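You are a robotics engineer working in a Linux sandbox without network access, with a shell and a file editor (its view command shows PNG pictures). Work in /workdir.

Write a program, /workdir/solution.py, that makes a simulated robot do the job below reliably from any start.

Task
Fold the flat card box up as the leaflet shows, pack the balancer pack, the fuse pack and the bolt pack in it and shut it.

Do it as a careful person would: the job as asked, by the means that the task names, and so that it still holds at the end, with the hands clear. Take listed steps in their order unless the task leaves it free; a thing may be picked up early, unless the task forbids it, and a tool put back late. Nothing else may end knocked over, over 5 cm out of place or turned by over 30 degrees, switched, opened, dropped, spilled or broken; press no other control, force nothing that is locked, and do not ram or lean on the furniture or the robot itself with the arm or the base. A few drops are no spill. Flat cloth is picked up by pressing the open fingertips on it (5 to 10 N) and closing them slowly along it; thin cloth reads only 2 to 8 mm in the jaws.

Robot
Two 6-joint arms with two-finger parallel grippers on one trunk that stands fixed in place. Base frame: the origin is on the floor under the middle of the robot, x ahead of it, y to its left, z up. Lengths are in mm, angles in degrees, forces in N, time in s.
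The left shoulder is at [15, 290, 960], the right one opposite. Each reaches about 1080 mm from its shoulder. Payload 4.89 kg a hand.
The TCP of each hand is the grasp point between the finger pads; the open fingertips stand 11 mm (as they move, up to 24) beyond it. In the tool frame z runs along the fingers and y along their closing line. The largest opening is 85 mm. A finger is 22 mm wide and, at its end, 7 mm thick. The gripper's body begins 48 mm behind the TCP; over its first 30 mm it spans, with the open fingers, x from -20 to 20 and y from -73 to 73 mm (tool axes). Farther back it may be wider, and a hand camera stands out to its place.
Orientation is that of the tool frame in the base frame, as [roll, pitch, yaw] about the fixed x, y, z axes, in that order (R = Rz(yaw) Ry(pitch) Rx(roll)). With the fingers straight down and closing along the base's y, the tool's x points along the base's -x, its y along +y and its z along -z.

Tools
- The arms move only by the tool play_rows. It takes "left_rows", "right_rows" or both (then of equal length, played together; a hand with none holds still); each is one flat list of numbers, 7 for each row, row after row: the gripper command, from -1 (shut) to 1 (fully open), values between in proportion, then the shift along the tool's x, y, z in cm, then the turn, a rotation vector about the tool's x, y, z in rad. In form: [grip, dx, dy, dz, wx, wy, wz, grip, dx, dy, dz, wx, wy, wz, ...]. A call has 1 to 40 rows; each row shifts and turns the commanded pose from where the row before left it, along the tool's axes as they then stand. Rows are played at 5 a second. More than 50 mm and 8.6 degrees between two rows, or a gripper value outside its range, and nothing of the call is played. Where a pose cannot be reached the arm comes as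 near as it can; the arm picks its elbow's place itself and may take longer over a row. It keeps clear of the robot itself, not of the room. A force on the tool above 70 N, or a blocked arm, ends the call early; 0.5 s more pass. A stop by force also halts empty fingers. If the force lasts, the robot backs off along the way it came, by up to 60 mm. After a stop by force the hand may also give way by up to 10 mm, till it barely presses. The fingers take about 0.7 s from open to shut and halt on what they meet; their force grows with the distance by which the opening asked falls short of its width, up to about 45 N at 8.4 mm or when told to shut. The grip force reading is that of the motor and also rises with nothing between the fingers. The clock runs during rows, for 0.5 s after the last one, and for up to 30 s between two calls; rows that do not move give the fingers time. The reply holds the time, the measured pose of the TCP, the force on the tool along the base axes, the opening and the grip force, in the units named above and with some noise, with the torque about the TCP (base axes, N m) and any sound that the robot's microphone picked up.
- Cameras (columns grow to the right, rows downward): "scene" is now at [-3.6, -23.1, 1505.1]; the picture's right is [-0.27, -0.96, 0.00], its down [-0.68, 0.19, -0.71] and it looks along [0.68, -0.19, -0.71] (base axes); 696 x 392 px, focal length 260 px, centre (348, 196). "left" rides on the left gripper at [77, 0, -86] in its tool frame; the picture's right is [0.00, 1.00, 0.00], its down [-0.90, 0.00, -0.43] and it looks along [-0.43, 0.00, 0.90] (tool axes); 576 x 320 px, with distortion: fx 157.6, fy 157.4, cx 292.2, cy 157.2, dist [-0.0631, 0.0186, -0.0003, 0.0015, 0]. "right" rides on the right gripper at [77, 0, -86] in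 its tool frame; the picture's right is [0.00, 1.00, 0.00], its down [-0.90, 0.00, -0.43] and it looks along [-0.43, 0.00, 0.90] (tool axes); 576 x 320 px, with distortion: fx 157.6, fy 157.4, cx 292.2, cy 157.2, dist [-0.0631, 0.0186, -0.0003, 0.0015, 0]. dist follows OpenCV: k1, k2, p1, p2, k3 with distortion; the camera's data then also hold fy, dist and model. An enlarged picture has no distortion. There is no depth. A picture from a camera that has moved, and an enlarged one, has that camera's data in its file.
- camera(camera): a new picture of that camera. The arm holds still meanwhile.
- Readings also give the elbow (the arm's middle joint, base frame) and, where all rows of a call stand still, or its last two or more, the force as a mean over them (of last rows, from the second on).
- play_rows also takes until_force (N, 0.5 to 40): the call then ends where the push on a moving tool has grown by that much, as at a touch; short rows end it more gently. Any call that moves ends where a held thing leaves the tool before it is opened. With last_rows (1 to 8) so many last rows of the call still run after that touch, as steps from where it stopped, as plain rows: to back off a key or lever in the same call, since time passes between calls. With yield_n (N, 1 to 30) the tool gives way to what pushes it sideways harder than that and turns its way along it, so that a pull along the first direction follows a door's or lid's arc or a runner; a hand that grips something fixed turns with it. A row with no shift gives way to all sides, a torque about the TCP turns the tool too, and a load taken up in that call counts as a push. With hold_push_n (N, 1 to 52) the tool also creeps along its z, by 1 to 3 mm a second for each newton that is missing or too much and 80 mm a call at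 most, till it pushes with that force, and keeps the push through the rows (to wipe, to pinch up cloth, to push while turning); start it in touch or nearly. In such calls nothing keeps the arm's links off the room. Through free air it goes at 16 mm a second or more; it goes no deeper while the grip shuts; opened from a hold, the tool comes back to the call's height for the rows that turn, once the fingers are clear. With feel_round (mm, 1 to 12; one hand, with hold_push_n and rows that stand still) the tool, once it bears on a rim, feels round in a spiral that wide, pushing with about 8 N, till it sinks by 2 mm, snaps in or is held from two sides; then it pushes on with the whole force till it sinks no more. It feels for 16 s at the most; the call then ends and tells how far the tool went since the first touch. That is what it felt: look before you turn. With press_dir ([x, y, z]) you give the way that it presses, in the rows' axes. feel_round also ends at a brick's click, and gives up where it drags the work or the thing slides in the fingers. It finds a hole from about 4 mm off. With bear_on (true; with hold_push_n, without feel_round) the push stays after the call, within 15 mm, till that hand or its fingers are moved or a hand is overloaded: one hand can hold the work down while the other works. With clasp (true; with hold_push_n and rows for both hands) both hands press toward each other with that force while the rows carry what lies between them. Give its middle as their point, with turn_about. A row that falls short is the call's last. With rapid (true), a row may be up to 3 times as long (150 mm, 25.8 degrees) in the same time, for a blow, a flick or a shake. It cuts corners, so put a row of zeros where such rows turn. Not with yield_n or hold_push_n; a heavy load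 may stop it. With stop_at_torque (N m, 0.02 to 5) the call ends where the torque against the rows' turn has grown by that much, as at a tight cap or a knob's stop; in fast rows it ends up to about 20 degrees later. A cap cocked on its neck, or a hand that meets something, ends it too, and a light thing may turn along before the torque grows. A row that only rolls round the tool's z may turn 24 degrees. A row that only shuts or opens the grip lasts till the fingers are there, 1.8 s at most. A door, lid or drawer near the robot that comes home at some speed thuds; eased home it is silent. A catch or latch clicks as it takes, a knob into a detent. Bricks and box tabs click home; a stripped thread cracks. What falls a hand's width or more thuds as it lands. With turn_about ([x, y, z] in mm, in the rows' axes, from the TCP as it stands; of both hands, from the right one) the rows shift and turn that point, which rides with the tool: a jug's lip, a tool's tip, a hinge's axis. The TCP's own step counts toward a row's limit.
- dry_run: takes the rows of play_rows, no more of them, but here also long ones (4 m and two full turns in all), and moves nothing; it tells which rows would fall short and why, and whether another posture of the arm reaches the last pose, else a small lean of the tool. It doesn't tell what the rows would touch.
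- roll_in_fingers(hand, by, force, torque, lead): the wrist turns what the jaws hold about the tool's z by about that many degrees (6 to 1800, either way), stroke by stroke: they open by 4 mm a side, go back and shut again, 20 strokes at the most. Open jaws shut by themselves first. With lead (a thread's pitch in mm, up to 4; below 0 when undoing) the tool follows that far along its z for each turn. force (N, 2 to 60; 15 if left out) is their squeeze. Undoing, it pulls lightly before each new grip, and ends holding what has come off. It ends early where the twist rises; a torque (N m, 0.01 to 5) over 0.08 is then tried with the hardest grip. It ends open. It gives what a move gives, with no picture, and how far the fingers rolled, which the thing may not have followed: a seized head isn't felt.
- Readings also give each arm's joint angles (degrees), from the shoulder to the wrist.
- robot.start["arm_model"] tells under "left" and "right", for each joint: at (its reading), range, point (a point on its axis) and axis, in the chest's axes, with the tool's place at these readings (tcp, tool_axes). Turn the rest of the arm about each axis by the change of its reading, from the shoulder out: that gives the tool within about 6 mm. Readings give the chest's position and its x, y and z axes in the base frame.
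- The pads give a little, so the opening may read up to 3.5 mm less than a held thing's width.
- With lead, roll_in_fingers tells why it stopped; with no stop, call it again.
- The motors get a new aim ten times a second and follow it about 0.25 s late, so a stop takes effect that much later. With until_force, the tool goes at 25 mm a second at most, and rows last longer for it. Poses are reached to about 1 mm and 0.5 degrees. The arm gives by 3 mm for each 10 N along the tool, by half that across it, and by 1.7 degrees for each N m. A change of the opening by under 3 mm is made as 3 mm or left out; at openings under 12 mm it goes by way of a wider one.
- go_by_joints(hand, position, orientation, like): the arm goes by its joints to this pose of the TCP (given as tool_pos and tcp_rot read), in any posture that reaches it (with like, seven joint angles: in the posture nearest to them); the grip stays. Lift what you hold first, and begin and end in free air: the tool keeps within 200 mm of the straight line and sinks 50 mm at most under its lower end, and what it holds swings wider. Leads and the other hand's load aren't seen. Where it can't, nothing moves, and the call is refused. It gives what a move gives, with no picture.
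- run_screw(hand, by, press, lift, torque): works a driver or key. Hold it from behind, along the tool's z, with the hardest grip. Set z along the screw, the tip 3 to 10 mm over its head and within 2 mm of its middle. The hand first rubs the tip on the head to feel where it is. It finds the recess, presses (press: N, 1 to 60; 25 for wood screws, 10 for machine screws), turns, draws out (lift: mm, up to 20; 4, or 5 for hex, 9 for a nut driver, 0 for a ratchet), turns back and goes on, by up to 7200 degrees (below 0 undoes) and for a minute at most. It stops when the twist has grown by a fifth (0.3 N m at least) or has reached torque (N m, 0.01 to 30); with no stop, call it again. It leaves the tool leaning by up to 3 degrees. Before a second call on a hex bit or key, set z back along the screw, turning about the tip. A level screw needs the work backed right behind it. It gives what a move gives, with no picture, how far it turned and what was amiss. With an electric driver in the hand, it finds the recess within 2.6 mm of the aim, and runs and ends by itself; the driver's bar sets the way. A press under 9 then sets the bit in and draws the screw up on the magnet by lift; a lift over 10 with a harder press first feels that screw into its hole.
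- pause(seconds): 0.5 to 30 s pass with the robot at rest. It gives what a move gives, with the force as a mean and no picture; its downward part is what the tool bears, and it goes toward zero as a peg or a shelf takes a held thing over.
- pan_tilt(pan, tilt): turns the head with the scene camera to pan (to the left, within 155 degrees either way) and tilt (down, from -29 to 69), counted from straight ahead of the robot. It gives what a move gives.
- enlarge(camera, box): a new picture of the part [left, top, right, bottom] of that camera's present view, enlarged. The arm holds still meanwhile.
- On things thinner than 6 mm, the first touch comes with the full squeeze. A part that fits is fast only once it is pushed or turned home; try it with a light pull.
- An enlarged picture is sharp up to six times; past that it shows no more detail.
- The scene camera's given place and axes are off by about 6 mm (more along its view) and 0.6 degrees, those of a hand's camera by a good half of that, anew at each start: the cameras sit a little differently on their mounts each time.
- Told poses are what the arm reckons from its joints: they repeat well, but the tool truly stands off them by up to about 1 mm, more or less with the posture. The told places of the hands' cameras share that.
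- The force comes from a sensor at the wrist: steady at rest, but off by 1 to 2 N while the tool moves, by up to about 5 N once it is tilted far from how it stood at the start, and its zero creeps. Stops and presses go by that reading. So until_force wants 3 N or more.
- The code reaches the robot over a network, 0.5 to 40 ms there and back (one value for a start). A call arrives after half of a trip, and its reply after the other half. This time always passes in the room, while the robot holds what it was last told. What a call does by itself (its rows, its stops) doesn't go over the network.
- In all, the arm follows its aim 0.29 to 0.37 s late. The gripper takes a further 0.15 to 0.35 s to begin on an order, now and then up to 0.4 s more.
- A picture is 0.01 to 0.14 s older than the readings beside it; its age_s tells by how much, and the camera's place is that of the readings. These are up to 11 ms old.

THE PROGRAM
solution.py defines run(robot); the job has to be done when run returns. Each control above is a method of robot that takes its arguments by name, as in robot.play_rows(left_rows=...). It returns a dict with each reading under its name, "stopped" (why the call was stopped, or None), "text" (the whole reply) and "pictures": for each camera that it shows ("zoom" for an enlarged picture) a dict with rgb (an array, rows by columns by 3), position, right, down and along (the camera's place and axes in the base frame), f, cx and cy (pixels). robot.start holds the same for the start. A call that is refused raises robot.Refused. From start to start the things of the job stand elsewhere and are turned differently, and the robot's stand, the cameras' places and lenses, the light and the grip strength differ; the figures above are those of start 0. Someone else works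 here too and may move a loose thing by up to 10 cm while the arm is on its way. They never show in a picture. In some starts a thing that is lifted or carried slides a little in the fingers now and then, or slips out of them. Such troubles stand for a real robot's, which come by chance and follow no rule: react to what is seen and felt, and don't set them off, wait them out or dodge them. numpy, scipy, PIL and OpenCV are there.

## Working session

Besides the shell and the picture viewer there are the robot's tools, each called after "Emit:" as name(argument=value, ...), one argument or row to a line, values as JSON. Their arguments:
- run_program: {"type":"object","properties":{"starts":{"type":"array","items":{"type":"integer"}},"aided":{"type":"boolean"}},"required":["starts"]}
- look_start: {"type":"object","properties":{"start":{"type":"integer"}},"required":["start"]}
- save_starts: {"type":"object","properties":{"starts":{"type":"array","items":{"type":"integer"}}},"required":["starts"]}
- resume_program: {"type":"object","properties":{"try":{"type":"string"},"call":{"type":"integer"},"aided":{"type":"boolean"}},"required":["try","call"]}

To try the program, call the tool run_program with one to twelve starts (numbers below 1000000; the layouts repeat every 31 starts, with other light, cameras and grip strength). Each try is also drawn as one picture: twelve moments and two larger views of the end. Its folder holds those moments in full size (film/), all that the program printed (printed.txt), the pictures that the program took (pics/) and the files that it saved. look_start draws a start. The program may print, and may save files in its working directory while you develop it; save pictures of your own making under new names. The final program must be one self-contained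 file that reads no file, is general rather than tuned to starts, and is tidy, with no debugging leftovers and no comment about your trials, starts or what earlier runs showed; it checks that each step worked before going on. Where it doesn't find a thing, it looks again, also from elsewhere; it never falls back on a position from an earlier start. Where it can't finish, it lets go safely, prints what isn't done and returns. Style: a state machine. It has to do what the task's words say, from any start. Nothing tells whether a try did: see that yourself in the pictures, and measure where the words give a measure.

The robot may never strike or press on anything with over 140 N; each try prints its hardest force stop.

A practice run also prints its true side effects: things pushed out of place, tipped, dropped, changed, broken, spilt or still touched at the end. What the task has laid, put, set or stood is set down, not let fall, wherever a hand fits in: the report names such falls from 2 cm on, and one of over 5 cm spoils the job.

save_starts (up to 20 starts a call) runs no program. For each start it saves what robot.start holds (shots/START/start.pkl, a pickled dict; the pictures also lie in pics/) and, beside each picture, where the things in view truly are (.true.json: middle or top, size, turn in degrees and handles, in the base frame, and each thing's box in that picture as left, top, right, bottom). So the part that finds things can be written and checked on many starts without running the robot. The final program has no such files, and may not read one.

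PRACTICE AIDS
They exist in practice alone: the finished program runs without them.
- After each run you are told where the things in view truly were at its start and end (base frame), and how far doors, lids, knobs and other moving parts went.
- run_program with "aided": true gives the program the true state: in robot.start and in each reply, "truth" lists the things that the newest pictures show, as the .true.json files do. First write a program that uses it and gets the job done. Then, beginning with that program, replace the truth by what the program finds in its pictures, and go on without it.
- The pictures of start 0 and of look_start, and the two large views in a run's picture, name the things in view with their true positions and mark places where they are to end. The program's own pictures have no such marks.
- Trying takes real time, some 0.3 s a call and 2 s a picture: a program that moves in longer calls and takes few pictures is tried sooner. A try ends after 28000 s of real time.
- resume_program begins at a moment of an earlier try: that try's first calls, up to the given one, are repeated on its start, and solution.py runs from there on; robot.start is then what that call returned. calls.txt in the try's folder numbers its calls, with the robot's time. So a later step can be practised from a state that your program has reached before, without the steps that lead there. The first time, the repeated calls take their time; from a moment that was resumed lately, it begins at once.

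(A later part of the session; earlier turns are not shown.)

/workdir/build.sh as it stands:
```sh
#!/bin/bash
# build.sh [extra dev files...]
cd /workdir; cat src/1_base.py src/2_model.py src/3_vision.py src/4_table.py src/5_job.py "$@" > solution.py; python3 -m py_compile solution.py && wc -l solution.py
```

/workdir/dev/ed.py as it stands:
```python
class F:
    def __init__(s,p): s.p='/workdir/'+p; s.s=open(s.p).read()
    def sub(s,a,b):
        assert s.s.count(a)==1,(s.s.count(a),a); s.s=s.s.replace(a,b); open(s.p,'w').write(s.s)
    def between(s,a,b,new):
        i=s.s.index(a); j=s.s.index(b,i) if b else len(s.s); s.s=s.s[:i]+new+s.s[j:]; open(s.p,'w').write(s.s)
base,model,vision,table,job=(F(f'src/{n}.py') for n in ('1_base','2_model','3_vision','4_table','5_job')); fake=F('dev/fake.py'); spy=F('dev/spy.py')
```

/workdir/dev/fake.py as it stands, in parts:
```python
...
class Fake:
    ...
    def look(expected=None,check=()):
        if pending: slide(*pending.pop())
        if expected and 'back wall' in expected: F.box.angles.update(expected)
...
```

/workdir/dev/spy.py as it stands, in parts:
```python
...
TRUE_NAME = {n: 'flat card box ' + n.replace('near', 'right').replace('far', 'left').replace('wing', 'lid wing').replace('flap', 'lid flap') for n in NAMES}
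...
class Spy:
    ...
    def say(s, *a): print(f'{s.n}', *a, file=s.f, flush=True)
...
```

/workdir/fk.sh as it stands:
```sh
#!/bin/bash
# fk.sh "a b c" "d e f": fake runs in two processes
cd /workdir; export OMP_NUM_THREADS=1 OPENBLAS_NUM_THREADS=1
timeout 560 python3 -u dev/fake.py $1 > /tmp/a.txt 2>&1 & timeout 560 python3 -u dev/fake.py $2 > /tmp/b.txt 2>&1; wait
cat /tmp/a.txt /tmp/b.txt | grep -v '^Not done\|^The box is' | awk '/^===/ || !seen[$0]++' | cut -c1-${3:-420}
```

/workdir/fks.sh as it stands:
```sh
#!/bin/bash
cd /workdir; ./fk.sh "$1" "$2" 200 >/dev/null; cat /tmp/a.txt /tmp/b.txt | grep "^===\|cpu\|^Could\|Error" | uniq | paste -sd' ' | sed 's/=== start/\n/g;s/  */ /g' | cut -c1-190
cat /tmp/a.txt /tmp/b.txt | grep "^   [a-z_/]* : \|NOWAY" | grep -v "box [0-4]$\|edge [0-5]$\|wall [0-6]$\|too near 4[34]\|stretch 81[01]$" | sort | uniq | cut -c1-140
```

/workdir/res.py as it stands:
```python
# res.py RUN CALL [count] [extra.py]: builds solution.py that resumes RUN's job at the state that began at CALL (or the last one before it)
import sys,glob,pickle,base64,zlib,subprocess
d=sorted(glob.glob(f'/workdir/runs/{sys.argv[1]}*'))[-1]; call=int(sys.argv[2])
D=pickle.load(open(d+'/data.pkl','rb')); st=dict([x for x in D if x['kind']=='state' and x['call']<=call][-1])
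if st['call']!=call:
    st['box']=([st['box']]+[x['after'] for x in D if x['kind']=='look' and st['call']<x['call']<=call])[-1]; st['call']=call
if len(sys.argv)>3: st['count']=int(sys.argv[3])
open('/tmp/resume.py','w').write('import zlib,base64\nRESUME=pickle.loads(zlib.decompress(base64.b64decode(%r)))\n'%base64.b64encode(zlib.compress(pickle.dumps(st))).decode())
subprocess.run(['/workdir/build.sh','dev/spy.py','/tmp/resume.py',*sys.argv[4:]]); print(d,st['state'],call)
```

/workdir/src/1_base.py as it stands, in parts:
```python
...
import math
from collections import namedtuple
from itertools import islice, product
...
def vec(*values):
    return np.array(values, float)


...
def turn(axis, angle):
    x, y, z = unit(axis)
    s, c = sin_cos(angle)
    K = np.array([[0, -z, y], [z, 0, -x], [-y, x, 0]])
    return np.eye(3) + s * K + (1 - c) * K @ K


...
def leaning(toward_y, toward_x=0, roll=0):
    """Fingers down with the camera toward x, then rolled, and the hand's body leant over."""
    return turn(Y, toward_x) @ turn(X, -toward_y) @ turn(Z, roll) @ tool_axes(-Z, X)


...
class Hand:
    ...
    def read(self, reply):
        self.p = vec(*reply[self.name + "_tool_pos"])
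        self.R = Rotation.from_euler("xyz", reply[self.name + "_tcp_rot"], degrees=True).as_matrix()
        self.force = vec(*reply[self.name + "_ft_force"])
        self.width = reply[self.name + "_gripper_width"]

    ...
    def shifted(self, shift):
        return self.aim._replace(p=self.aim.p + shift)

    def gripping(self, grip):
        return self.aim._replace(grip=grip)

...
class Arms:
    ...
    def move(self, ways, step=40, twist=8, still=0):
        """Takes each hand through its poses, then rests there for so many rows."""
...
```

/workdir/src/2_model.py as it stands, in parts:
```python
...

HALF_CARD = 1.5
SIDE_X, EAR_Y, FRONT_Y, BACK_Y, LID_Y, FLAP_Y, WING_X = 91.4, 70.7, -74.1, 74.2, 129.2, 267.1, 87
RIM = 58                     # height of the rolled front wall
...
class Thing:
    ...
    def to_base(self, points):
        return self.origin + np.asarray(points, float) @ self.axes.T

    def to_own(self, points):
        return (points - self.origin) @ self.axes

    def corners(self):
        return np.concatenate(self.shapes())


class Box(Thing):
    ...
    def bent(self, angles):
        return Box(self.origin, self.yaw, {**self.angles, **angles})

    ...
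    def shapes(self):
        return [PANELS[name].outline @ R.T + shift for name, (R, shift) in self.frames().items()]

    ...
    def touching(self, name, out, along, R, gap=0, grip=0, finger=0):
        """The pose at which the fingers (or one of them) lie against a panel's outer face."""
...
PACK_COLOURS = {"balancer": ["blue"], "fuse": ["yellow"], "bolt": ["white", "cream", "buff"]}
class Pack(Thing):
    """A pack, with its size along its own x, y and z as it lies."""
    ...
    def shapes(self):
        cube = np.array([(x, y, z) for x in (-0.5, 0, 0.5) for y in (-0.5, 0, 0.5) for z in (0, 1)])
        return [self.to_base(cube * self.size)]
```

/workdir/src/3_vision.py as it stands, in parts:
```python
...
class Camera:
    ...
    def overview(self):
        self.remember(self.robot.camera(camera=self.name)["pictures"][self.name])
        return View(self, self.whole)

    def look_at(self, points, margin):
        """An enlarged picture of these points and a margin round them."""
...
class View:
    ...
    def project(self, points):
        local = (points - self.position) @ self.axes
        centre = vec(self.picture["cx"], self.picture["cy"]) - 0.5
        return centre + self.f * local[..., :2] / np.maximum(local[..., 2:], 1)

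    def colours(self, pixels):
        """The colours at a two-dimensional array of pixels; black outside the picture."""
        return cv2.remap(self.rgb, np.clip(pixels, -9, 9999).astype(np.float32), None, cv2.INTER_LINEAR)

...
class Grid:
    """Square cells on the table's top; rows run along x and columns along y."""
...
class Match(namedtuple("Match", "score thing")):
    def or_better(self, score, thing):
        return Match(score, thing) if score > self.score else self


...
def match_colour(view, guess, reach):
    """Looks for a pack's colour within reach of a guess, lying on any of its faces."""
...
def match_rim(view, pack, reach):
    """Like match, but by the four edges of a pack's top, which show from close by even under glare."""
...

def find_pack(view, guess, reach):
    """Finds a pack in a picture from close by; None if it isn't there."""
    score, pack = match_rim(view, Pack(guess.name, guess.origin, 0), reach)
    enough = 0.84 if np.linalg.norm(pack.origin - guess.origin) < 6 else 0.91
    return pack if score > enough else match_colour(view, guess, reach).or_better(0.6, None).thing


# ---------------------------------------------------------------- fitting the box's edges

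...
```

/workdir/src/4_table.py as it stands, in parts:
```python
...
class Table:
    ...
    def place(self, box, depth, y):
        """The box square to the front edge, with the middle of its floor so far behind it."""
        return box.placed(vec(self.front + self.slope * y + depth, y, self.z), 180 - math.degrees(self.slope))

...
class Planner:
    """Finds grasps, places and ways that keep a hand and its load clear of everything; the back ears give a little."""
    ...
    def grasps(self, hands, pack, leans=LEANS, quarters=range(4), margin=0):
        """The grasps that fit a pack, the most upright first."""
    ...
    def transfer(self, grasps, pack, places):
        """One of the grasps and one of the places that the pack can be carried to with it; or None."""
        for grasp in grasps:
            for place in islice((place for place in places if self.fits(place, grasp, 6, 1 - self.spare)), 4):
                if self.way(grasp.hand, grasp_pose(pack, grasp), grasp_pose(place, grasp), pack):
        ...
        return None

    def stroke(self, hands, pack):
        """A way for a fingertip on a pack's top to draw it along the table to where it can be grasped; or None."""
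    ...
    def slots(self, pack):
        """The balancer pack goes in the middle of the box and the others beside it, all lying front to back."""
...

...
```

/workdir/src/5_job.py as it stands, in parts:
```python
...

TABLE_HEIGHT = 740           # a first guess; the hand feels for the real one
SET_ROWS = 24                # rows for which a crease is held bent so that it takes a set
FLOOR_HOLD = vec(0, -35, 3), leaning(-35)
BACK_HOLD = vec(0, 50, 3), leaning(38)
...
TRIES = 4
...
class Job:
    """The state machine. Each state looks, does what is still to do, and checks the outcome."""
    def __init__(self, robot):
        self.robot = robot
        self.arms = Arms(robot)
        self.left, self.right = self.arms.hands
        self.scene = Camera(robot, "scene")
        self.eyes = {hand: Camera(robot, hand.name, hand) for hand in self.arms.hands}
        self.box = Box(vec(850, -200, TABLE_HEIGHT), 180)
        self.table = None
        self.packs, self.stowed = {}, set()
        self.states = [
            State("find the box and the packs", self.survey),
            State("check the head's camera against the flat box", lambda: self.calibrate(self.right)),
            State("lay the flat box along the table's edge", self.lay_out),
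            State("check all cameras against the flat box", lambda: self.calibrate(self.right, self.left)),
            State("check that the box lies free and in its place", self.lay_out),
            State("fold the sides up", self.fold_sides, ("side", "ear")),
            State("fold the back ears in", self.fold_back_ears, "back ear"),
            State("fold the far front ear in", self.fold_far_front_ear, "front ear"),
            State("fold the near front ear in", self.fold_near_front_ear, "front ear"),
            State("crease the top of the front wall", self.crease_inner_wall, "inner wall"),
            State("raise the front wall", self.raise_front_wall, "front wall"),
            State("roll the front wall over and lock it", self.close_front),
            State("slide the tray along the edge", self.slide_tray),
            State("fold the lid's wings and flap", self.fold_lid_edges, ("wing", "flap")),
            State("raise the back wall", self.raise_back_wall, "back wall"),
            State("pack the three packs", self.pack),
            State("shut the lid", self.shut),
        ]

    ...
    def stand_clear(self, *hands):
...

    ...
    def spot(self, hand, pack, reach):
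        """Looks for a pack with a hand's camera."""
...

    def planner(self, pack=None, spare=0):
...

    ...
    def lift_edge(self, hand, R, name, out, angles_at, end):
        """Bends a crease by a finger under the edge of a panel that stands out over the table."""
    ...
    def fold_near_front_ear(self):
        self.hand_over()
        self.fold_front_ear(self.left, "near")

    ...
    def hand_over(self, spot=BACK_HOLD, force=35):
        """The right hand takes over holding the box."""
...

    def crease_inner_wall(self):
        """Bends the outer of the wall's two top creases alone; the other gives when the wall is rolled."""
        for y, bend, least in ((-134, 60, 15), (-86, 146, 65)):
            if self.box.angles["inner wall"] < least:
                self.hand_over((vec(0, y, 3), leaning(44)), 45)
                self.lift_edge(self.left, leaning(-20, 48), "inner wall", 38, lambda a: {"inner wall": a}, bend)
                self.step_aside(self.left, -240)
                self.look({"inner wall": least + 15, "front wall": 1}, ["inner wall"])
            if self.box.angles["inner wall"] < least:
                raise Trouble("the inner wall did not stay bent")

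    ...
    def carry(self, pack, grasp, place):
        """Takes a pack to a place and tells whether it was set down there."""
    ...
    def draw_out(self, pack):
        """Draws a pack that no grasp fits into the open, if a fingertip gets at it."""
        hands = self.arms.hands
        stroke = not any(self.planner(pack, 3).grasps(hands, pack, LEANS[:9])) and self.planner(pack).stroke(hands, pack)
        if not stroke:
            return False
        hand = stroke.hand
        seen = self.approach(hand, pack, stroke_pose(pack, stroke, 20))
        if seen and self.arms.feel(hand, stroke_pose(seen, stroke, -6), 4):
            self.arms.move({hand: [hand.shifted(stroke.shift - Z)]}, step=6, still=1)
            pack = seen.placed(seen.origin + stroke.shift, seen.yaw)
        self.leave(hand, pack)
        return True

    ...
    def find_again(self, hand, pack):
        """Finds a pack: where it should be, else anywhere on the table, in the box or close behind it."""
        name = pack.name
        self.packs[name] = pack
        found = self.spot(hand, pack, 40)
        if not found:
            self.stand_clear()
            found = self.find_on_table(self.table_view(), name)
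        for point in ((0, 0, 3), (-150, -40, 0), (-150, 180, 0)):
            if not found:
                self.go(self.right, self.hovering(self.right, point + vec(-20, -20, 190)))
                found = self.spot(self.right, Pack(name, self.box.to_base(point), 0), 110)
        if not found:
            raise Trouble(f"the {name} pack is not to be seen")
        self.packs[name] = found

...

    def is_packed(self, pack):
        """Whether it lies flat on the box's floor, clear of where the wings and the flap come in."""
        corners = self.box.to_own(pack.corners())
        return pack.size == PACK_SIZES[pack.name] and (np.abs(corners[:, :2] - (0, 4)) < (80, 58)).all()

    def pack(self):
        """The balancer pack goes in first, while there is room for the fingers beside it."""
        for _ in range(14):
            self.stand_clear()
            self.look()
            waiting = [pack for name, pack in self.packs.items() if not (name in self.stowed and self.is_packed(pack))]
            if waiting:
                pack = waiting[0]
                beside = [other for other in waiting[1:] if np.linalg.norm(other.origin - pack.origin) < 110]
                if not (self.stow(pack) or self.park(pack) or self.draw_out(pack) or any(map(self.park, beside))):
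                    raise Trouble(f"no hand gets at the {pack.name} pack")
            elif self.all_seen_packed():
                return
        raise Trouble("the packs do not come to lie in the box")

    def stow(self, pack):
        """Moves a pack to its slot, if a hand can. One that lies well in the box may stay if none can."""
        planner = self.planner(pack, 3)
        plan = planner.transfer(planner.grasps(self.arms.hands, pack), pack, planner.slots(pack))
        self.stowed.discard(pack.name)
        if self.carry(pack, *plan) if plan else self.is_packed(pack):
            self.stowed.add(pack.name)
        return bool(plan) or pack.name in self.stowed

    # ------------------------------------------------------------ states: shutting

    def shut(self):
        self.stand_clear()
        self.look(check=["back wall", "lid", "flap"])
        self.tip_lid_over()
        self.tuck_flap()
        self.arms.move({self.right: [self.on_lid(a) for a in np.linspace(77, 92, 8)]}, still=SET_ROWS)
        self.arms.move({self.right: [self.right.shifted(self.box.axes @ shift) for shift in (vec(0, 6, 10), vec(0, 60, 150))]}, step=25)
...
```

```bash
cd /workdir && cat runs/$(ls runs | tail -1)/log.txt | sed 's/  */ /g' | cut -c1-150
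```

```text
146 == crease the top of the front wall t=0
149 look [ 678.6 -279. ] 181.3 err [ 0.6 -1. ] 0.3 s0.98
155 at 48 [-0.1, 11.8, 29.2] [-0.9 1.6 -5. ] [-11.1 1.4 45.5] [ 676.8 -156.8 762.8]
157 at 64 [-0.1, 8.6, 45.5] [-2.9 3.2 -5.1] [-8.7 -0.9 44.6] [ 677.3 -157.9 762.7]
159 at 80 [-0.1, 5.6, 65.7] [-3.8 4. -5.4] [-7.2 -4.6 44.3] [ 678.1 -159.4 762.7]
163 look [ 680.6 -278.5] 181.4 err [ 0.6 -0.5] 0.4 s0.85 iw 40(36) fw -1(-0)
166 look [ 680.7 -279.4] 181.3 err [ 0.7 -1.4] 0.3 s0.98
172 at 88 [1.4, 11.7, 70.9] [1.8 2.5 0.3] [-7.5 1.3 46.4] [ 679.9 -205.6 762.8]
174 at 117 [0.1, 12.3, 104.8] [1.4 4. 1.8] [-6.7 1.2 46. ] [ 680.2 -205.7 762.7]
176 at 146 [0.1, 9.1, 130.3] [1.1 1.3 3.9] [-4.8 0.6 45.6] [ 680.7 -205.8 762.8]
180 look [ 682.7 -279.8] 181.5 err [ 0.7 -0.8] 0.5 s0.90 iw 77(75) fw -1(0)
180 == end t=363 cpu=2
```

```bash
cd /workdir && cat > /tmp/e7.py <<'E'
exec(open('/workdir/dev/ed.py').read())
job.sub('((-134, 60, 15), (-86, 146, 65))','((-135, 80, 30), (-86, 146, 65))')
job.sub('{"inner wall": least + 15,','{"inner wall": least + 12,')
E
python3 /tmp/e7.py; cat > /tmp/x1.py <<'E'
def raise_front_wall(self):
    S=self.robot
    def tell(tag): S.say(tag,self.left.force,self.right.force,self.right.p,self.right.width)
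    pose_at=lambda a:self.box.bent({"front wall":a}).touching("front wall",40,82,leaning(-20,48))
    A=np.linspace(0,84,12)
    try:
        self.arms.move({self.left:[pose_at(a) for a in A[:9]]},step=12); tell(A[8])
        for a in [*A[9:],84,84]:
            self.arms.move({self.left:[pose_at(a)]},step=12); tell(round(a))
    finally:
        self.scene.look_at(self.box.shapes()[0],90); S.say([S.T.get(TRUE_NAME[n],{}).get('now') for n in ('front wall','wall top','inner wall','near side','near back ear')]); self.eyes[self.right].overview(); self.eyes[self.left].overview()
Job.raise_front_wall=raise_front_wall
E
python3 res.py 061_start32 195 1 /tmp/x1.py
```

```text
1867 solution.py
/workdir/runs/061_start32 raise the front wall 195
```

Emit:
resume_program(
  try="061_start32",
  call=195,
  aided=true,
)

```text
start 32: the program ran to its end; ended at 421 s after 12 calls; force stops 0; side effects: spares box is still touched; spares box front is still touched; picture: runs/063_start32/film.png
truly, at the start (base frame, mm): flat card box middle [820.0, -302.0, 741.0], turned 153.0 degrees; balancer pack middle [1019.0, -111.0, 749.0], turned 92.0 degrees; flat card box inside top [819.0, -303.0, 743.0], turned 153.0 degrees; fuse pack middle [878.0, -76.0, 748.0], turned 11.0 degrees; bolt pack middle [815.0, -11.0, 748.0], turned -5.0 degrees; flat card box right lid wing middle [632.0, -433.0, 741.0], turned to 0.0 degrees (shut 90.0, open 0.0); flat card box lid middle [730.0, -479.0, 741.0], turned to -0.0 degrees (shut 90.0, open 0.0); flat card box right back ear middle [668.0, -337.0, 741.0], turned to 0.0 degrees (shut 90.0, open 0.0); flat card box lid flap middle [688.0, -561.0, 741.0], turned to 0.0 degrees (shut 90.0, open 0.0); flat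 card box back wall middle [774.0, -393.0, 741.0], turned to -0.0 degrees (shut 90.0, open 0.0); flat card box right side middle [713.0, -248.0, 741.0], turned to -0.0 degrees (shut 90.0, open 0.0); flat card box left lid wing middle [825.0, -531.0, 741.0], turned to 0.0 degrees (shut 90.0, open 0.0); flat card box left back ear middle [881.0, -445.0, 741.0], turned to 0.0 degrees (shut 90.0, open 0.0); folded red t-shirt middle [890.0, 203.0, 771.0], turned -89.0 degrees; flat card box right front ear middle [759.0, -159.0, 741.0], turned to -0.0 degrees (shut 90.0, open 0.0); flat card box left side middle [926.0, -356.0, 741.0], turned to -0.0 degrees (shut 90.0, open 0.0)
truly, at the end (base frame, mm): flat card box middle [732.0, -234.0, 741.0], turned 179.0 degrees; balancer pack middle [720.0, 136.0, 749.0], turned 92.0 degrees; flat card box inside top [732.0, -236.0, 743.0], turned 179.0 degrees; fuse pack middle [739.0, 36.0, 748.0], turned -18.0 degrees; bolt pack middle [841.0, 17.0, 748.0], turned -6.0 degrees; flat card box back wall middle [730.0, -336.0, 742.0], turned to 0.1 degrees (shut 90.0, open 0.0); flat card box right front ear middle [670.0, -162.0, 771.0], turned to 88.6 degrees (shut 90.0, open 0.0); flat card box right back ear middle [667.0, -300.0, 771.0], turned to 96.6 degrees (shut 90.0, open 0.0); flat card box left back ear middle [795.0, -304.0, 771.0], turned to 95.9 degrees (shut 90.0, open 0.0); flat card box wall top middle [734.0, -152.0, 799.0], turned to 5.1 degrees (shut 90.0, open 0.0); flat card box right side middle [639.0, -232.0, 769.0], turned to 86.9 degrees (shut 90.0, open 0.0); flat card box front wall middle [734.0, -156.0, 769.0], turned to 81.3 degrees (shut 90.0, open 0.0); flat card box inner wall middle [734.0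, -177.0, 812.0], turned to 72.7 degrees (shut 90.0, open 0.0); flat card box left side middle [825.0, -237.0, 769.0], turned to 86.7 degrees (shut 90.0, open 0.0); flat card box lid middle [728.0, -433.0, 742.0], turned to -0.1 degrees (shut 90.0, open 0.0); flat card box left front ear middle [798.0, -165.0, 771.0], turned to 88.6 degrees (shut 90.0, open 0.0)
truly, parts that move: flat card box right lid wing turns from 90 (shut) to 0 (open) degrees: 0 at the start, 0 to 0 on the way, 0 at the end; flat card box lid turns from 90 (shut) to 0 (open) degrees: -0 at the start, -0.1 to 0.1 on the way, -0.1 at the end; flat card box right back ear turns from 90 (shut) to 0 (open) degrees: 0 at the start, -40.5 to 165 on the way, 96.6 at the end; flat card box lid flap turns from 90 (shut) to 0 (open) degrees: 0 at the start, 0 to 0 on the way, 0 at the end; flat card box back wall turns from 90 (shut) to 0 (open) degrees: -0 at the start, -0.2 to 5.3 on the way, 0.1 at the end; flat card box right side turns from 90 (shut) to 0 (open) degrees: -0 at the start, -0 to 150.4 on the way, 86.9 at the end; flat card box left lid wing turns from 90 (shut) to 0 (open) degrees: 0 at the start, 0 to 0 on the way, 0 at the end; flat card box left back ear turns from 90 (shut) to 0 (open) degrees: 0 at the start, -47.1 to 163.9 on the way, 95.9 at the end
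The box is folded, packed and shut.
```

```bash
cd /workdir && d=runs/$(ls runs | tail -1); cat $d/log.txt | sed 's/  */ /g' | cut -c1-150; ls $d/pics | grep png | tail -3; grep -h "raise_front_wall/lift_edge/crease" runs/060*/moves.txt | awk 'NR%2==1' | sed 's/.*crease//;s/  */ /g'
```

```text
198 == raise the front wall t=0
199 61.09090909090909 [ 0.1 0. -5.1] [-3.4 -1.6 35.8] [ 730. -295.2 765.1] 0.0
200 69 [ 0.6 0. -5.2] [-3.5 -2.4 36.2] [ 730.1 -295.2 765. ] 0.0
201 76 [ 2.2 -0.1 -3. ] [-2.1 -1.9 32.6] [ 730.2 -295.3 763.4] 0.0
202 84 [ 2.1 0.4 -2.4] [-0.1 -2. 34.7] [ 730.2 -295.4 763.5] 0.0
203 84 [ 2. 0. -0.6] [-0.3 -2.4 34.5] [ 730.3 -295.4 763.5] 0.0
204 84 [ 2.4 0. -0.9] [-0.3 -2.5 34.7] [ 730.3 -295.5 763.5] 0.0
205 [81.3, 5.1, 72.7, 86.9, 96.6]
207 == end t=421 cpu=0
245_zoom.png
246_right.png
247_left.png
 L* [ 540 -173 796] w0.0 F[ 2 0 -1] R [ 633 -338 764] w0.0 F[-5 1 34] 
 L* [ 634 -133 795] w0.0 F[ 1 -1 -2] R [ 731 -294 764] w0.0 F[-3 -2 34] 
 L* [ 530 -179 797] w0.0 F[-1 6 -3] R [ 631 -339 764] w0.0 F[-3 0 35] 
 L* [ 584 -174 795] w0.0 F[ 3 1 -1] R [ 679 -338 763] w0.0 F[-1 1 35] 
 L* [ 631 -136 796] w0.0 F[ 1 2 -1] R [ 730 -297 763] w0.0 F[-4 1 34] 
 L* [ 537 -176 796] w0.0 F[1 2 0] R [ 629 -341 764] w0.0 F[-4 -1 36] 
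 L* [ 686 -120 796] w0.0 F[-2 4 1] R [ 782 -283 764] w0.0 F[-2 1 34] 
 L* [ 580 -182 794] w0.0 F[3 2 2] R [ 681 -342 764] w0.0 F[-2 0 34] 
 L* [ 632 -137 795] w0.0 F[ 1 1 -1] R [ 732 -298 763] w0.0 F[-3 0 35] 
 L* [ 532 -233 795] w0.0 F[ 0 -1 -4] R [ 630 -393 764] w0.0 F[-4 1 34] 
```

```bash
cd /workdir && cat > /tmp/e8.py <<'E'
exec(open('/workdir/dev/ed.py').read())
job.sub('''            self.hand_over()
            self.lift_edge(''','''            self.hand_over((vec(0, 20, 3), leaning(38)))
            self.lift_edge(''')
E
python3 /tmp/e8.py; export OMP_NUM_THREADS=1; ./fks.sh "0" "8" | cut -c1-200; grep "== " runs/061_start32/log.txt | cut -c1-40 | paste -sd' '; cat > /tmp/x2.py <<'E'
def test(self):
    S=self.robot; hands=self.arms.hands
    self.look()
    pack=self.packs['balancer']
    pl=self.planner(pack); s=pl.stroke(hands,pack); S.say('stroke',s.hand.name,s.point,s.R[:,2],s.shift)
    far=s._replace(point=vec(0,10,18),R=turn(np.cross(pack.origin-self.right.shoulder,Z),54)@leaning(0,0,108),hand=self.right,shift=vec(85,-10,0))
    keep=Planner.stroke,Planner.grasps; Planner.stroke=lambda *a:far; Planner.grasps=lambda *a:[]
    self.draw_out(pack); Planner.stroke,Planner.grasps=keep
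    self.stand_clear(); self.look()
    lay_out(self)
lay_out=Job.lay_out; Job.lay_out=test
E
python3 res.py 061_start32 $(grep "== lay the" runs/061_start32/log.txt | cut -d' ' -f1) 1 /tmp/x2.py
```

```text
 0 (560, 100) 642 s, cpu 23 s; ba:l8 fu:r8 bo:l0 
 8 (710, 0) 719 s, cpu 50 s; fu:r0 ba:r8 bo:r25 ba:l8 fu:l8 bo:r25
0 == find the box and the packs  t=0 9 == check the head's camera against the 22 == lay the flat box along the table's 78 == check all cameras against the flat 101 == check that the box lies free and  102 == fold the sides up  t=175 122 == fold the back ears in  t=235 134 == fold the far front ear in  t=274 148 == fold the near front ear in  t=309 163 == crease the top of the front wall  188 == raise the front wall  t=402 203 == raise the front wall  t=432 203 == roll the front wall over and lock 231 == slide the tray along the edge  t= 244 == fold the lid's wings and flap  t= 274 == raise the back wall  t=598 293 == pack the three packs  t=640 347 == shut the lid  t=753 371 == end t=820 cpu=22
1866 solution.py
/workdir/runs/061_start32 lay the flat box along the table's edge 22
```

Emit:
resume_program(
  try="061_start32",
  call=22,
  aided=true,
)

```text
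start 32: the program ran to its end; ended at 181 s after 80 calls; force stops 0; side effects: none; picture: runs/064_start32/film.png
truly, at the start (base frame, mm): flat card box middle [820.0, -302.0, 741.0], turned 153.0 degrees; balancer pack middle [1019.0, -111.0, 749.0], turned 92.0 degrees; flat card box inside top [819.0, -303.0, 743.0], turned 153.0 degrees; fuse pack middle [878.0, -76.0, 748.0], turned 11.0 degrees; bolt pack middle [815.0, -11.0, 748.0], turned -5.0 degrees; flat card box right lid wing middle [632.0, -433.0, 741.0], turned to 0.0 degrees (shut 90.0, open 0.0); flat card box lid middle [730.0, -479.0, 741.0], turned to -0.0 degrees (shut 90.0, open 0.0); flat card box right back ear middle [668.0, -337.0, 741.0], turned to 0.0 degrees (shut 90.0, open 0.0); flat card box lid flap middle [688.0, -561.0, 741.0], turned to 0.0 degrees (shut 90.0, open 0.0); flat card box back wall middle [774.0, -393.0, 741.0], turned to -0.0 degrees (shut 90.0, open 0.0); flat card box right side middle [713.0, -248.0, 741.0], turned to -0.0 degrees (shut 90.0, open 0.0); flat card box left lid wing middle [825.0, -531.0, 741.0], turned to 0.0 degrees (shut 90.0, open 0.0); flat card box left back ear middle [881.0, -445.0, 741.0], turned to 0.0 degrees (shut 90.0, open 0.0); folded red t-shirt middle [890.0, 203.0, 771.0], turned -89.0 degrees; flat card box right front ear middle [759.0, -159.0, 741.0], turned to -0.0 degrees (shut 90.0, open 0.0); flat card box left side middle [926.0, -356.0, 741.0], turned to -0.0 degrees (shut 90.0, open 0.0)
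truly, at the end (base frame, mm): flat card box middle [726.0, -231.0, 742.0], turned 180.0 degrees; balancer pack middle [719.0, 137.0, 749.0], turned 92.0 degrees; flat card box inside top [726.0, -233.0, 743.0], turned 180.0 degrees; fuse pack middle [739.0, 36.0, 748.0], turned -18.0 degrees; bolt pack middle [840.0, 17.0, 748.0], turned -6.0 degrees; flat card box front wall middle [726.0, -129.0, 741.0], turned to -0.0 degrees (shut 90.0, open 0.0); flat card box lid middle [724.0, -429.0, 741.0], turned to -0.0 degrees (shut 90.0, open 0.0); flat card box wall top middle [726.0, -99.0, 742.0], turned to 0.1 degrees (shut 90.0, open 0.0); flat card box inner wall middle [727.0, -68.0, 742.0], turned to 0.0 degrees (shut 90.0, open 0.0); flat card box right front ear middle [607.0, -130.0, 742.0], turned to 0.0 degrees (shut 90.0, open 0.0); flat card box back wall middle [725.0, -333.0, 742.0], turned to 0.0 degrees (shut 90.0, open 0.0); flat card box right lid wing middle [616.0, -432.0, 742.0], turned to 0.0 degrees (shut 90.0, open 0.0); flat card box lid flap middle [724.0, -521.0, 742.0], turned to 0.0 degrees (shut 90.0, open 0.0); flat card box right back ear middle [606.0, -330.0, 742.0], turned to -0.0 degrees (shut 90.0, open 0.0); flat card box left lid wing middle [832.0, -433.0, 742.0], turned to 0.0 degrees (shut 90.0, open 0.0); flat card box right side middle [606.0, -230.0, 742.0], turned to 0.0 degrees (shut 90.0, open 0.0)
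truly, parts that move: flat card box right lid wing turns from 90 (shut) to 0 (open) degrees: 0 at the start, 0 to 0 on the way, 0 at the end; flat card box lid turns from 90 (shut) to 0 (open) degrees: -0 at the start, -0 to -0 on the way, -0 at the end; flat card box right back ear turns from 90 (shut) to 0 (open) degrees: 0 at the start, 0 to 0 on the way, -0 at the end; flat card box lid flap turns from 90 (shut) to 0 (open) degrees: 0 at the start, 0 to 0 on the way, 0 at the end; flat card box back wall turns from 90 (shut) to 0 (open) degrees: -0 at the start, -0 to -0 on the way, 0 at the end; flat card box right side turns from 90 (shut) to 0 (open) degrees: -0 at the start, -0 to -0 on the way, 0 at the end; flat card box left lid wing turns from 90 (shut) to 0 (open) degrees: 0 at the start, 0 to 0 on the way, 0 at the end; flat card box left back ear turns from 90 (shut) to 0 (open) degrees: 0 at the start, 0 to 0 on the way, 0 at the end
The box is folded, packed and shut.
```

```bash
cd /workdir && d=runs/$(ls runs | tail -1); grep -v " look " $d/log.txt | sed 's/  */ /g' | cut -c1-150; grep "draw_out" $d/moves.txt | sed 's/ L [^R]*R/ R/;s/  */ /g' | cut -c1-130
```

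```text
25 == lay the flat box along the table's edge t=0
26 stroke right [ 0. 0. 18.] [ 0.5 0.2 -0.8] [-86.6 50. -0. ]
29 spot right balancer [1018. -111.1 740. ] 90 err [-1. -0.1 0. ] -2 r0.84
33 spot right balancer [1066.8 -115.4 740. ] 92 err [-2.2 0.6 0. ] 0 r0.97
33 draw_out balancer [1019. -112.1 740. ] 92 err [-50. 3.9 0. ] 0 -> balancer [1066.8 -115.4 740. ] 92 err [-2.2 0.6 0. ] 0
37 carry fuse [877. -77.3 740. ] 12 err [-1. -1.3 0.5] 1 right (2, 0, 24) -> [738.5 36.9 740.4] -18
40 spot right fuse [876.8 -76.3 740. ] 12 err [-1.2 -0.3 0.5] 1 r1.00
49 spot right fuse [737.2 36.2 740.4] 162 err [-1.8 0.2 0.9] 0 r1.00
52 carry bolt [815. -11.6 740. ] 174 err [ 0. -0.6 0.5] -1 left (0, 0, 24) -> [838.5 16.9 740.4] 174
55 spot left bolt [814.6 -6.5 740. ] 174 err [-0.4 4.5 0.5] -1 r0.92
64 spot left bolt [837.9 20.9 740.4] 174 err [-2.1 3.9 0.9] 0 r0.94
70 spot right balancer [1066.8 -115.4 740. ] 92 err [-2.2 0.6 0. ] 0 r0.87
74 spot right balancer [984.3 -69.3 740. ] 92 err [-1.7 -0.3 0. ] 0 r0.98
74 draw_out balancer [1066.8 -115.4 740. ] 92 err [ 80.8 -46.4 0. ] 0 -> balancer [984.3 -69.3 740. ] 92 err [-1.7 -0.3 0. ] 0
77 carry balancer [984.3 -69.3 740. ] 92 err [-1.7 -0.3 0. ] 0 right (1, 25, 24) -> [718.5 136.9 740.4] 92
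80 spot right balancer [985.3 -69.2 740. ] 92 err [-0.7 -0.2 0. ] 0 r0.98
89 spot right balancer [718.5 136.9 740.4] 92 err [-0.5 -0.1 0.4] 0 r1.00
92 slide -> [ 724.5 -232.6] 180.0
97 slide -> [ 724.5 -232.6] 180.0
102 == end t=181 cpu=5
27 draw_out/approach/go R* [ 994 -119 801] w0.0 F[ 0 -1 1] 
30 draw_out/feel R* [ 993 -116 777] w0.0 F[ 2 -1 2] stopped in row 14 (right hand): the force on the tool changed by as much as wa
31 draw_out R* [1078 -127 777] w0.0 F[ 0 -1 2] 
32 draw_out/leave R* [1078 -127 842] w0.0 F[ 1 -1 1] 
68 draw_out/approach/go R* [1055 -120 800] w0.0 F[ 0 -1 1] 
71 clear_way/draw_out/feel R* [1055 -119 778] w0.0 F[ 1 -1 2] stopped in row 13 (right hand): the force on the tool changed by as 
72 lay_out/clear_way/draw_out R* [968 -70 778] w0.0 F[ 2 -2 4] 
73 clear_way/draw_out/leave R* [968 -69 842] w0.0 F[ 0 -1 1] 
```

```bash
cd /workdir && cat > /tmp/e9.py <<'E'
exec(open('/workdir/dev/ed.py').read())
job.sub('[hand.shifted(stroke.shift - Z)]','[hand.shifted(part * stroke.shift - Z * 1.2) for part in (0, 1)]')
E
python3 /tmp/e9.py; cat > dev/drop.py <<'E'
_set_down=Job.set_down
def set_down(self,grasp,way,place):
    hand=grasp.hand
    if place.name in DROPS and np.linalg.norm(place.origin-self.box.origin)<70:
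        self.arms.move({hand:way},step=25)
        self.arms.move({hand:[hand.shifted(self.box.to_base((*DROPS.pop(place.name),3))-place.origin)]},step=25,still=1)
        g=hand.aim.grip; hand.loaded=False
        self.arms.move({hand:[hand.gripping(g+12)]},still=4); self.arms.move({hand:[hand.gripping(g)]},still=2)
        self.robot.say('STAGED DROP',place.name); raise Slipped
    return _set_down(self,grasp,way,place)
Job.set_down=set_down
_leave=Job.leave
def leave(self,hand,pack):
    try: _leave(self,hand,pack)
    finally:
        t=self.robot.T.get(pack.name+' pack')
        if t: self.robot.say('   true',self.box.to_own(vec(*t['centre'])).round(),'tilt',t.get('tilt'))
Job.leave=leave
E
echo "DROPS={'balancer':(0,-66),'fuse':(5,0),'bolt':(-30,10)}" > /tmp/d.py; python3 res.py 061_start32 293 1 dev/drop.py /tmp/d.py
cat > lg.sh <<'E'
#!/bin/bash
cd /workdir; d=runs/$(ls runs | tail -1); grep -v " look " $d/log.txt | sed 's/  */ /g;s/\.[0-9]\?\([] ]\)/\1/g;s/\[ /[/g;s/ \]/]/g;s/balancer/ba/g' | cut -c1-${1:-130} | head -${2:-50}
E
chmod +x lg.sh
```

```text
1874 solution.py
/workdir/runs/061_start32 pack the three packs 293
```

Emit:
resume_program(
  try="061_start32",
  call=293,
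  aided=true,
)

```text
start 32: the program ran to its end; ended at 889 s after 135 calls; force stops 1, the hardest at 70 N; side effects: fuse pack was dropped, not set down; fuse pack was let fall 6 cm into its place; bolt pack was let fall 4 cm into its place; picture: runs/065_start32/film.png
truly, at the start (base frame, mm): flat card box middle [820.0, -302.0, 741.0], turned 153.0 degrees; balancer pack middle [1019.0, -111.0, 749.0], turned 92.0 degrees; flat card box inside top [819.0, -303.0, 743.0], turned 153.0 degrees; fuse pack middle [878.0, -76.0, 748.0], turned 11.0 degrees; bolt pack middle [815.0, -11.0, 748.0], turned -5.0 degrees; flat card box right lid wing middle [632.0, -433.0, 741.0], turned to 0.0 degrees (shut 90.0, open 0.0); flat card box lid middle [730.0, -479.0, 741.0], turned to -0.0 degrees (shut 90.0, open 0.0); flat card box right back ear middle [668.0, -337.0, 741.0], turned to 0.0 degrees (shut 90.0, open 0.0); flat card box lid flap middle [688.0, -561.0, 741.0], turned to 0.0 degrees (shut 90.0, open 0.0); flat card box back wall middle [774.0, -393.0, 741.0], turned to -0.0 degrees (shut 90.0, open 0.0); flat card box right side middle [713.0, -248.0, 741.0], turned to -0.0 degrees (shut 90.0, open 0.0); flat card box left lid wing middle [825.0, -531.0, 741.0], turned to 0.0 degrees (shut 90.0, open 0.0); flat card box left back ear middle [881.0, -445.0, 741.0], turned to 0.0 degrees (shut 90.0, open 0.0); folded red t-shirt middle [890.0, 203.0, 771.0], turned -89.0 degrees; flat card box right front ear middle [759.0, -159.0, 741.0], turned to -0.0 degrees (shut 90.0, open 0.0); flat card box left side middle [926.0, -356.0, 741.0], turned to -0.0 degrees (shut 90.0, open 0.0)
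truly, at the end (base frame, mm): flat card box middle [766.0, -178.0, 741.0], turned 180.0 degrees; balancer pack middle [767.0, -175.0, 752.0], turned -90.0 degrees; flat card box inside top [766.0, -179.0, 743.0], turned 180.0 degrees; fuse pack middle [761.0, -176.0, 769.0], turned 89.0 degrees; bolt pack middle [752.0, -181.0, 786.0], turned 91.0 degrees; flat card box right lid wing middle [678.0, -338.0, 837.0], turned to 92.6 degrees (shut 90.0, open 0.0); flat card box lid flap middle [764.0, -402.0, 884.0], turned to 55.0 degrees (shut 90.0, open 0.0); flat card box lid middle [764.0, -349.0, 819.0], turned to -0.5 degrees (shut 90.0, open 0.0)
truly, parts that move: flat card box right lid wing turns from 90 (shut) to 0 (open) degrees: 0 at the start, 0 to 159.3 on the way, 92.6 at the end; flat card box lid turns from 90 (shut) to 0 (open) degrees: -0 at the start, -0.5 to 0.3 on the way, -0.5 at the end; flat card box right back ear turns from 90 (shut) to 0 (open) degrees: 0 at the start, 0 to 96.7 on the way, 96.3 at the end; flat card box lid flap turns from 90 (shut) to 0 (open) degrees: 0 at the start, 0 to 97.6 on the way, 55 at the end; flat card box back wall turns from 90 (shut) to 0 (open) degrees: -0 at the start, -0.3 to 90.6 on the way, 38.7 at the end; flat card box right side turns from 90 (shut) to 0 (open) degrees: -0 at the start, -0 to 88.9 on the way, 88.9 at the end; flat card box left lid wing turns from 90 (shut) to 0 (open) degrees: 0 at the start, 0 to 157.5 on the way, 92.1 at the end; flat card box left back ear turns from 90 (shut) to 0 (open) degrees: 0 at the start, 0 to 96 on the way, 95.7 at the end
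NOWAY left [ 796. -188.  845.] [ 480.  300. 1000.]
Could not pack the three packs: the left hand fell short of its goal
Could not pack the three packs: the fuse pack is not to be seen
Could not pack the three packs: the fuse pack is not to be seen
Could not pack the three packs: the fuse pack is not to be seen
Not done: pack the three packs
```

```bash
cd /workdir && ./lg.sh 130 45
```

```text
296 == pack the three packs t=0
301 carry ba [719 135 740] 92 err [-0 -0 0] 0 left (2, 34, 9) -> [766 -179 743] 269
304 spot left ba [719 135 740] 92 err [-0 -0 0] 0 r1.00
311 STAGED DROP ba
313 spot left NONE, guess ba [768 -99 740] 92 err [-1 70 -2] 8 r0.55 c0.21
317 table ba [772 -170 740] 84 err [2 -0 -2] 0 c0.76 r1.00
317 true [-4 -8 12] tilt 180
318 carry ba [772 -170 740] 84 err [2 -0 -2] 0 right (2, 0, 24) -> [766 -179 743] 269
321 spot right ba [769 -168 740] 84 err [-0 1 -2] 0 c0.76 r1.00 r0.99
330 spot right ba [766 -174 743] 90 err [-1 0 0] 0 r1.00
330 true [-1 -3 12] tilt 180
333 carry fuse [738 35 740] 162 err [-0 -0 0] 0 left (1, 0, 24) -> [713 -178 743] 269
336 spot left fuse [738 36 740] 162 err [-0 0 0] 0 r1.00
344 STAGED DROP fuse
346 spot left NONE, guess fuse [756 -176 740] 162 err [-4 -0 -20] 73 r0.69 c0.42
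350 table fuse [781 -181 740] 88 err [20 -5 -20] -1 c0.77 r0.99
350 true [5 -2 29] tilt 0
352 carry bolt [840 16 740] 174 err [-0 -0 0] 0 left (1, 0, 24) -> [713 -178 743] 269
355 spot left bolt [839 16 740] 174 err [-1 -0 0] 0 c0.77 r0.99 r0.96
362 STAGED DROP bolt
364 spot left bolt [725 -189 740] 90 err [-26 -8 -37] -1 r0.70 c0.72
364 true [14 3 46] tilt 0
365 TROUBLE the left hand fell short of its goal @ 
370 == pack the three packs t=787
376 spot left NONE, guess fuse [781 -181 740] 88 err [20 -5 -20] -1 r0.98 r0.76 c0.24 r0.73 c0.69 r0.67 c0.09
379 table fuse NONE c0.20 c0.30 c0.30 c0.30 c0.30 c0.30
382 spot right NONE, guess fuse [765 -178 743] 0 err [4 -2 -17] -89 c0.20 c0.30 c0.30 c0.30 c0.30 c0.30 r0.65 c0.15
385 spot right NONE, guess fuse [916 -139 740] 0 err [155 36 -20] -89 r0.61 c0.19
388 spot right NONE, guess fuse [913 -359 740] 0 err [152 -183 -20] -89 r0.51 c0.29
388 all_seen_packed FAILED the fuse pack is not to be seen
388 inside None ['ba [762 -185 743] 90 err [-4 -10 0] 0', 'fuse [781 -181 740] 88 err [20 -5 -20] -1', 'bolt [725 -189 740] 90 err
388 TROUBLE the fuse pack is not to be seen @ 
390 == pack the three packs t=821
395 spot left NONE, guess fuse [781 -181 740] 88 err [20 -5 -20] -1 r0.95 r0.74 c0.27 r0.73 c0.69 r0.68 c0.12
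398 table fuse NONE c0.20 c0.27 c0.27 c0.27 c0.27 c0.27
401 spot right NONE, guess fuse [765 -178 743] 0 err [4 -2 -17] -89 c0.20 c0.27 c0.27 c0.27 c0.27 c0.27 r0.65 c0.15
404 spot right NONE, guess fuse [916 -139 740] 0 err [155 36 -20] -89 r0.62 c0.22
407 spot right NONE, guess fuse [913 -359 740] 0 err [152 -183 -20] -89 r0.52 c0.29
407 all_seen_packed FAILED the fuse pack is not to be seen
407 inside None ['ba [763 -185 743] 90 err [-3 -10 0] 0', 'fuse [781 -181 740] 88 err [20 -5 -20] -1', 'bolt [725 -189 740] 90 err
407 TROUBLE the fuse pack is not to be seen @ 
409 == pack the three packs t=855
414 spot left NONE, guess fuse [781 -181 740] 88 err [20 -5 -20] -1 r0.96 r0.76 c0.20 r0.73 c0.69 r0.67 c0.10
417 table fuse NONE c0.20 c0.27 c0.27 c0.27 c0.27 c0.27
420 spot right NONE, guess fuse [765 -178 743] 0 err [4 -2 -17] -89 c0.20 c0.27 c0.27 c0.27 c0.27 c0.27 r0.64 c0.15
```

```bash
cd /workdir && awk '$1>=359 && $1<=369' runs/065_start32/moves.txt | sed 's/ R \[.*F\[[^]]*\]//;s/  */ /g' | cut -c1-170; grep -n "limit" runs/065_start32/moves.txt | sed 's/  */ /g'| cut -c1-200;  awk '$1>=322 && $1<=328' runs/065_start32/moves.txt | sed 's/ L [^R]*R/ R/;s/  */ /g' | cut -c1-170
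```

```text
359 stow/carry/set_down L* [ 714 -179 846] w59.7 F[ 0 0 -1] 
360 stow/carry/set_down L* [ 752 -183 846] w59.7 F[0 0 0] 
361 stow/carry/set_down L* [ 752 -183 845] w68.0 F[0 0 0] 
362 stow/carry/set_down L* [ 752 -183 845] w55.9 F[0 0 0] 
363 carry/leave/leave L* [ 752 -183 845] w55.9 F[0 0 0] 
365 stand_clear/go/travel L* [ 750 -182 864] w55.9 F[0 0 0] 
366 let_go L* [ 750 -182 864] w65.9 F[ 0 0 -1] 
367 let_go/lift L* [ 748 -180 887] w65.9 F[ 0 0 -1] 
368 let_go L [ 748 -180 887] w65.9 F[ 0 0 -1] R* [ 400 -540 1001] w62.1 F[0 0 0] 
369 let_go/stand_clear/go L* [ 482 302 1000] w65.9 F[1 0 0] 
322 stow/carry/pick_up R* [ 770 -168 786] w69.9 F[1 0 0] 
323 carry/pick_up/feel R* [ 770 -167 766] w69.9 F[1 0 0] 
324 stow/carry/pick_up R* [ 770 -167 766] w45.6 F[1 0 1] 
325 carry/set_down/set_down R* [ 766 -178 800] w45.6 F[1 1 0] 
326 carry/set_down/set_down R* [ 766 -178 794] w45.6 F[1 0 0] 
327 set_down/set_down/feel R* [ 767 -178 766] w45.6 F[1 0 0] stopped in row 10 (right hand): the force on the tool changed by as much as was asked; the commanded pose now
328 carry/set_down/set_down R* [ 767 -178 766] w52.1 F[1 0 0] 
```

```bash
cd /workdir && cat > /tmp/e10.py <<'E'
exec(open('/workdir/dev/ed.py').read())
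vision.between('def find_pack(','# ---------------------------------------------------------------- fitting','''def shows_colour(view, pack):
    """Whether a pack's top, as placed, has the colour that it should have."""
    half = vec(*pack.size) / 2
    kinds = view.kinds(view.colours(view.project(pack.to_base(Grid(-half, half, pack.size[2], 2).points))))
    return kinds[PACK_COLOURS[pack.name][-1]].mean() > 0.5


def find_pack(view, guess, reach):
    """Finds a pack in a picture from close by, even one that has fallen onto another or off it; else None."""
    score, pack = match_rim(view, Pack(guess.name, guess.origin, 0), reach)
    if score > (0.84 if np.linalg.norm(pack.origin - guess.origin) < 6 else 0.91):
        return pack
    for rise in (19, -19):
        score, pack = match_rim(view, Pack(guess.name, guess.origin + Z * rise, 0), reach)
        if score > 0.91 and shows_colour(view, pack) and pack.origin[2] > TABLE_HEIGHT - 10:
            return pack
    return match_colour(view, guess, reach).or_better(0.6, None).thing


''')
job.sub('''TABLE_HEIGHT = 740           # a first guess; the hand feels for the real one
''','')
model.sub('''HALF_CARD = 1.5
''','''TABLE_HEIGHT = 740           # a first guess; the hand feels for the real one
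HALF_CARD = 1.5
''')
job.sub('found = self.spot(hand, pack, 40)','found = self.spot(hand, pack, 40) or self.spot(hand, pack, 90)')
job.between('    def is_packed(','    def pack(','''    def is_packed(self, pack):
        """Whether it lies in the box, clear of the lid and of where the wings and the flap come in."""
        return (np.abs(self.box.to_own(pack.corners()) - (0, 4, 0)) < (80, 58, 52)).all()

''')
job.between('    def stow(','    # ------------------------------------------------------------ states: shutting','''    def stow(self, pack):
        """Moves a pack to its slot, if a hand can. One that has fallen well into the box may stay if none can."""
        name, planner = pack.name, self.planner(pack, 3)
        plan = planner.transfer(planner.grasps(self.arms.hands, pack), pack, planner.slots(pack))
        self.stowed.discard(name)
        self.attempts[name] += 1
        may_stay = self.is_packed(pack) and (not plan or self.attempts[name] > TRIES)
        if may_stay or plan and self.carry(pack, *plan):
            self.stowed.add(name)
        return may_stay or bool(plan)

''')
job.sub('self.packs, self.stowed = {}, set()','self.packs, self.stowed, self.attempts = {}, set(), Counter()')
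base.sub('from collections import namedtuple','from collections import Counter, namedtuple')
E
python3 /tmp/e10.py; echo "DROPS={'balancer':(40,20),'fuse':(8,0)}" > /tmp/d.py; python3 res.py 061_start32 293 1 dev/drop.py /tmp/d.py
```

```text
1887 solution.py
/workdir/runs/061_start32 pack the three packs 293
```

Emit:
resume_program(
  try="061_start32",
  call=293,
  aided=true,
)

```text
start 32: the program ran to its end; ended at 848 s after 71 calls; force stops 0; side effects: balancer pack was dropped, not set down; balancer pack was let fall 6 cm into its place; picture: runs/066_start32/film.png
truly, at the start (base frame, mm): flat card box middle [820.0, -302.0, 741.0], turned 153.0 degrees; balancer pack middle [1019.0, -111.0, 749.0], turned 92.0 degrees; flat card box inside top [819.0, -303.0, 743.0], turned 153.0 degrees; fuse pack middle [878.0, -76.0, 748.0], turned 11.0 degrees; bolt pack middle [815.0, -11.0, 748.0], turned -5.0 degrees; flat card box right lid wing middle [632.0, -433.0, 741.0], turned to 0.0 degrees (shut 90.0, open 0.0); flat card box lid middle [730.0, -479.0, 741.0], turned to -0.0 degrees (shut 90.0, open 0.0); flat card box right back ear middle [668.0, -337.0, 741.0], turned to 0.0 degrees (shut 90.0, open 0.0); flat card box lid flap middle [688.0, -561.0, 741.0], turned to 0.0 degrees (shut 90.0, open 0.0); flat card box back wall middle [774.0, -393.0, 741.0], turned to -0.0 degrees (shut 90.0, open 0.0); flat card box right side middle [713.0, -248.0, 741.0], turned to -0.0 degrees (shut 90.0, open 0.0); flat card box left lid wing middle [825.0, -531.0, 741.0], turned to 0.0 degrees (shut 90.0, open 0.0); flat card box left back ear middle [881.0, -445.0, 741.0], turned to 0.0 degrees (shut 90.0, open 0.0); folded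 red t-shirt middle [890.0, 203.0, 771.0], turned -89.0 degrees; flat card box right front ear middle [759.0, -159.0, 741.0], turned to -0.0 degrees (shut 90.0, open 0.0); flat card box left side middle [926.0, -356.0, 741.0], turned to -0.0 degrees (shut 90.0, open 0.0)
truly, at the end (base frame, mm): flat card box middle [766.0, -178.0, 741.0], turned 180.0 degrees; balancer pack middle [726.0, -198.0, 752.0], turned -91.0 degrees; flat card box inside top [766.0, -179.0, 743.0], turned 180.0 degrees; fuse pack middle [817.0, -179.0, 751.0], turned -91.0 degrees; bolt pack middle [841.0, 17.0, 748.0], turned -6.0 degrees; flat card box right lid wing middle [679.0, -338.0, 837.0], turned to 92.6 degrees (shut 90.0, open 0.0); flat card box lid flap middle [764.0, -402.0, 884.0], turned to 55.0 degrees (shut 90.0, open 0.0); flat card box lid middle [765.0, -349.0, 819.0], turned to -0.5 degrees (shut 90.0, open 0.0)
truly, parts that move: flat card box right lid wing turns from 90 (shut) to 0 (open) degrees: 0 at the start, 0 to 92.6 on the way, 92.6 at the end; flat card box lid turns from 90 (shut) to 0 (open) degrees: -0 at the start, -0.5 to -0 on the way, -0.5 at the end; flat card box right back ear turns from 90 (shut) to 0 (open) degrees: 0 at the start, 0 to 96.3 on the way, 96.2 at the end; flat card box lid flap turns from 90 (shut) to 0 (open) degrees: 0 at the start, 0 to 55 on the way, 55 at the end; flat card box back wall turns from 90 (shut) to 0 (open) degrees: -0 at the start, -0 to 38.7 on the way, 38.7 at the end; flat card box right side turns from 90 (shut) to 0 (open) degrees: -0 at the start, -0 to 88.9 on the way, 88.9 at the end; flat card box left lid wing turns from 90 (shut) to 0 (open) degrees: 0 at the start, 0 to 92.1 on the way, 92.1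 at the end; flat card box left back ear turns from 90 (shut) to 0 (open) degrees: 0 at the start, 0 to 95.7 on the way, 95.6 at the end
Could not pack the three packs: no hand gets at the bolt pack
Could not pack the three packs: no hand gets at the bolt pack
Could not pack the three packs: no hand gets at the bolt pack
Could not pack the three packs: no hand gets at the bolt pack
Not done: pack the three packs
```

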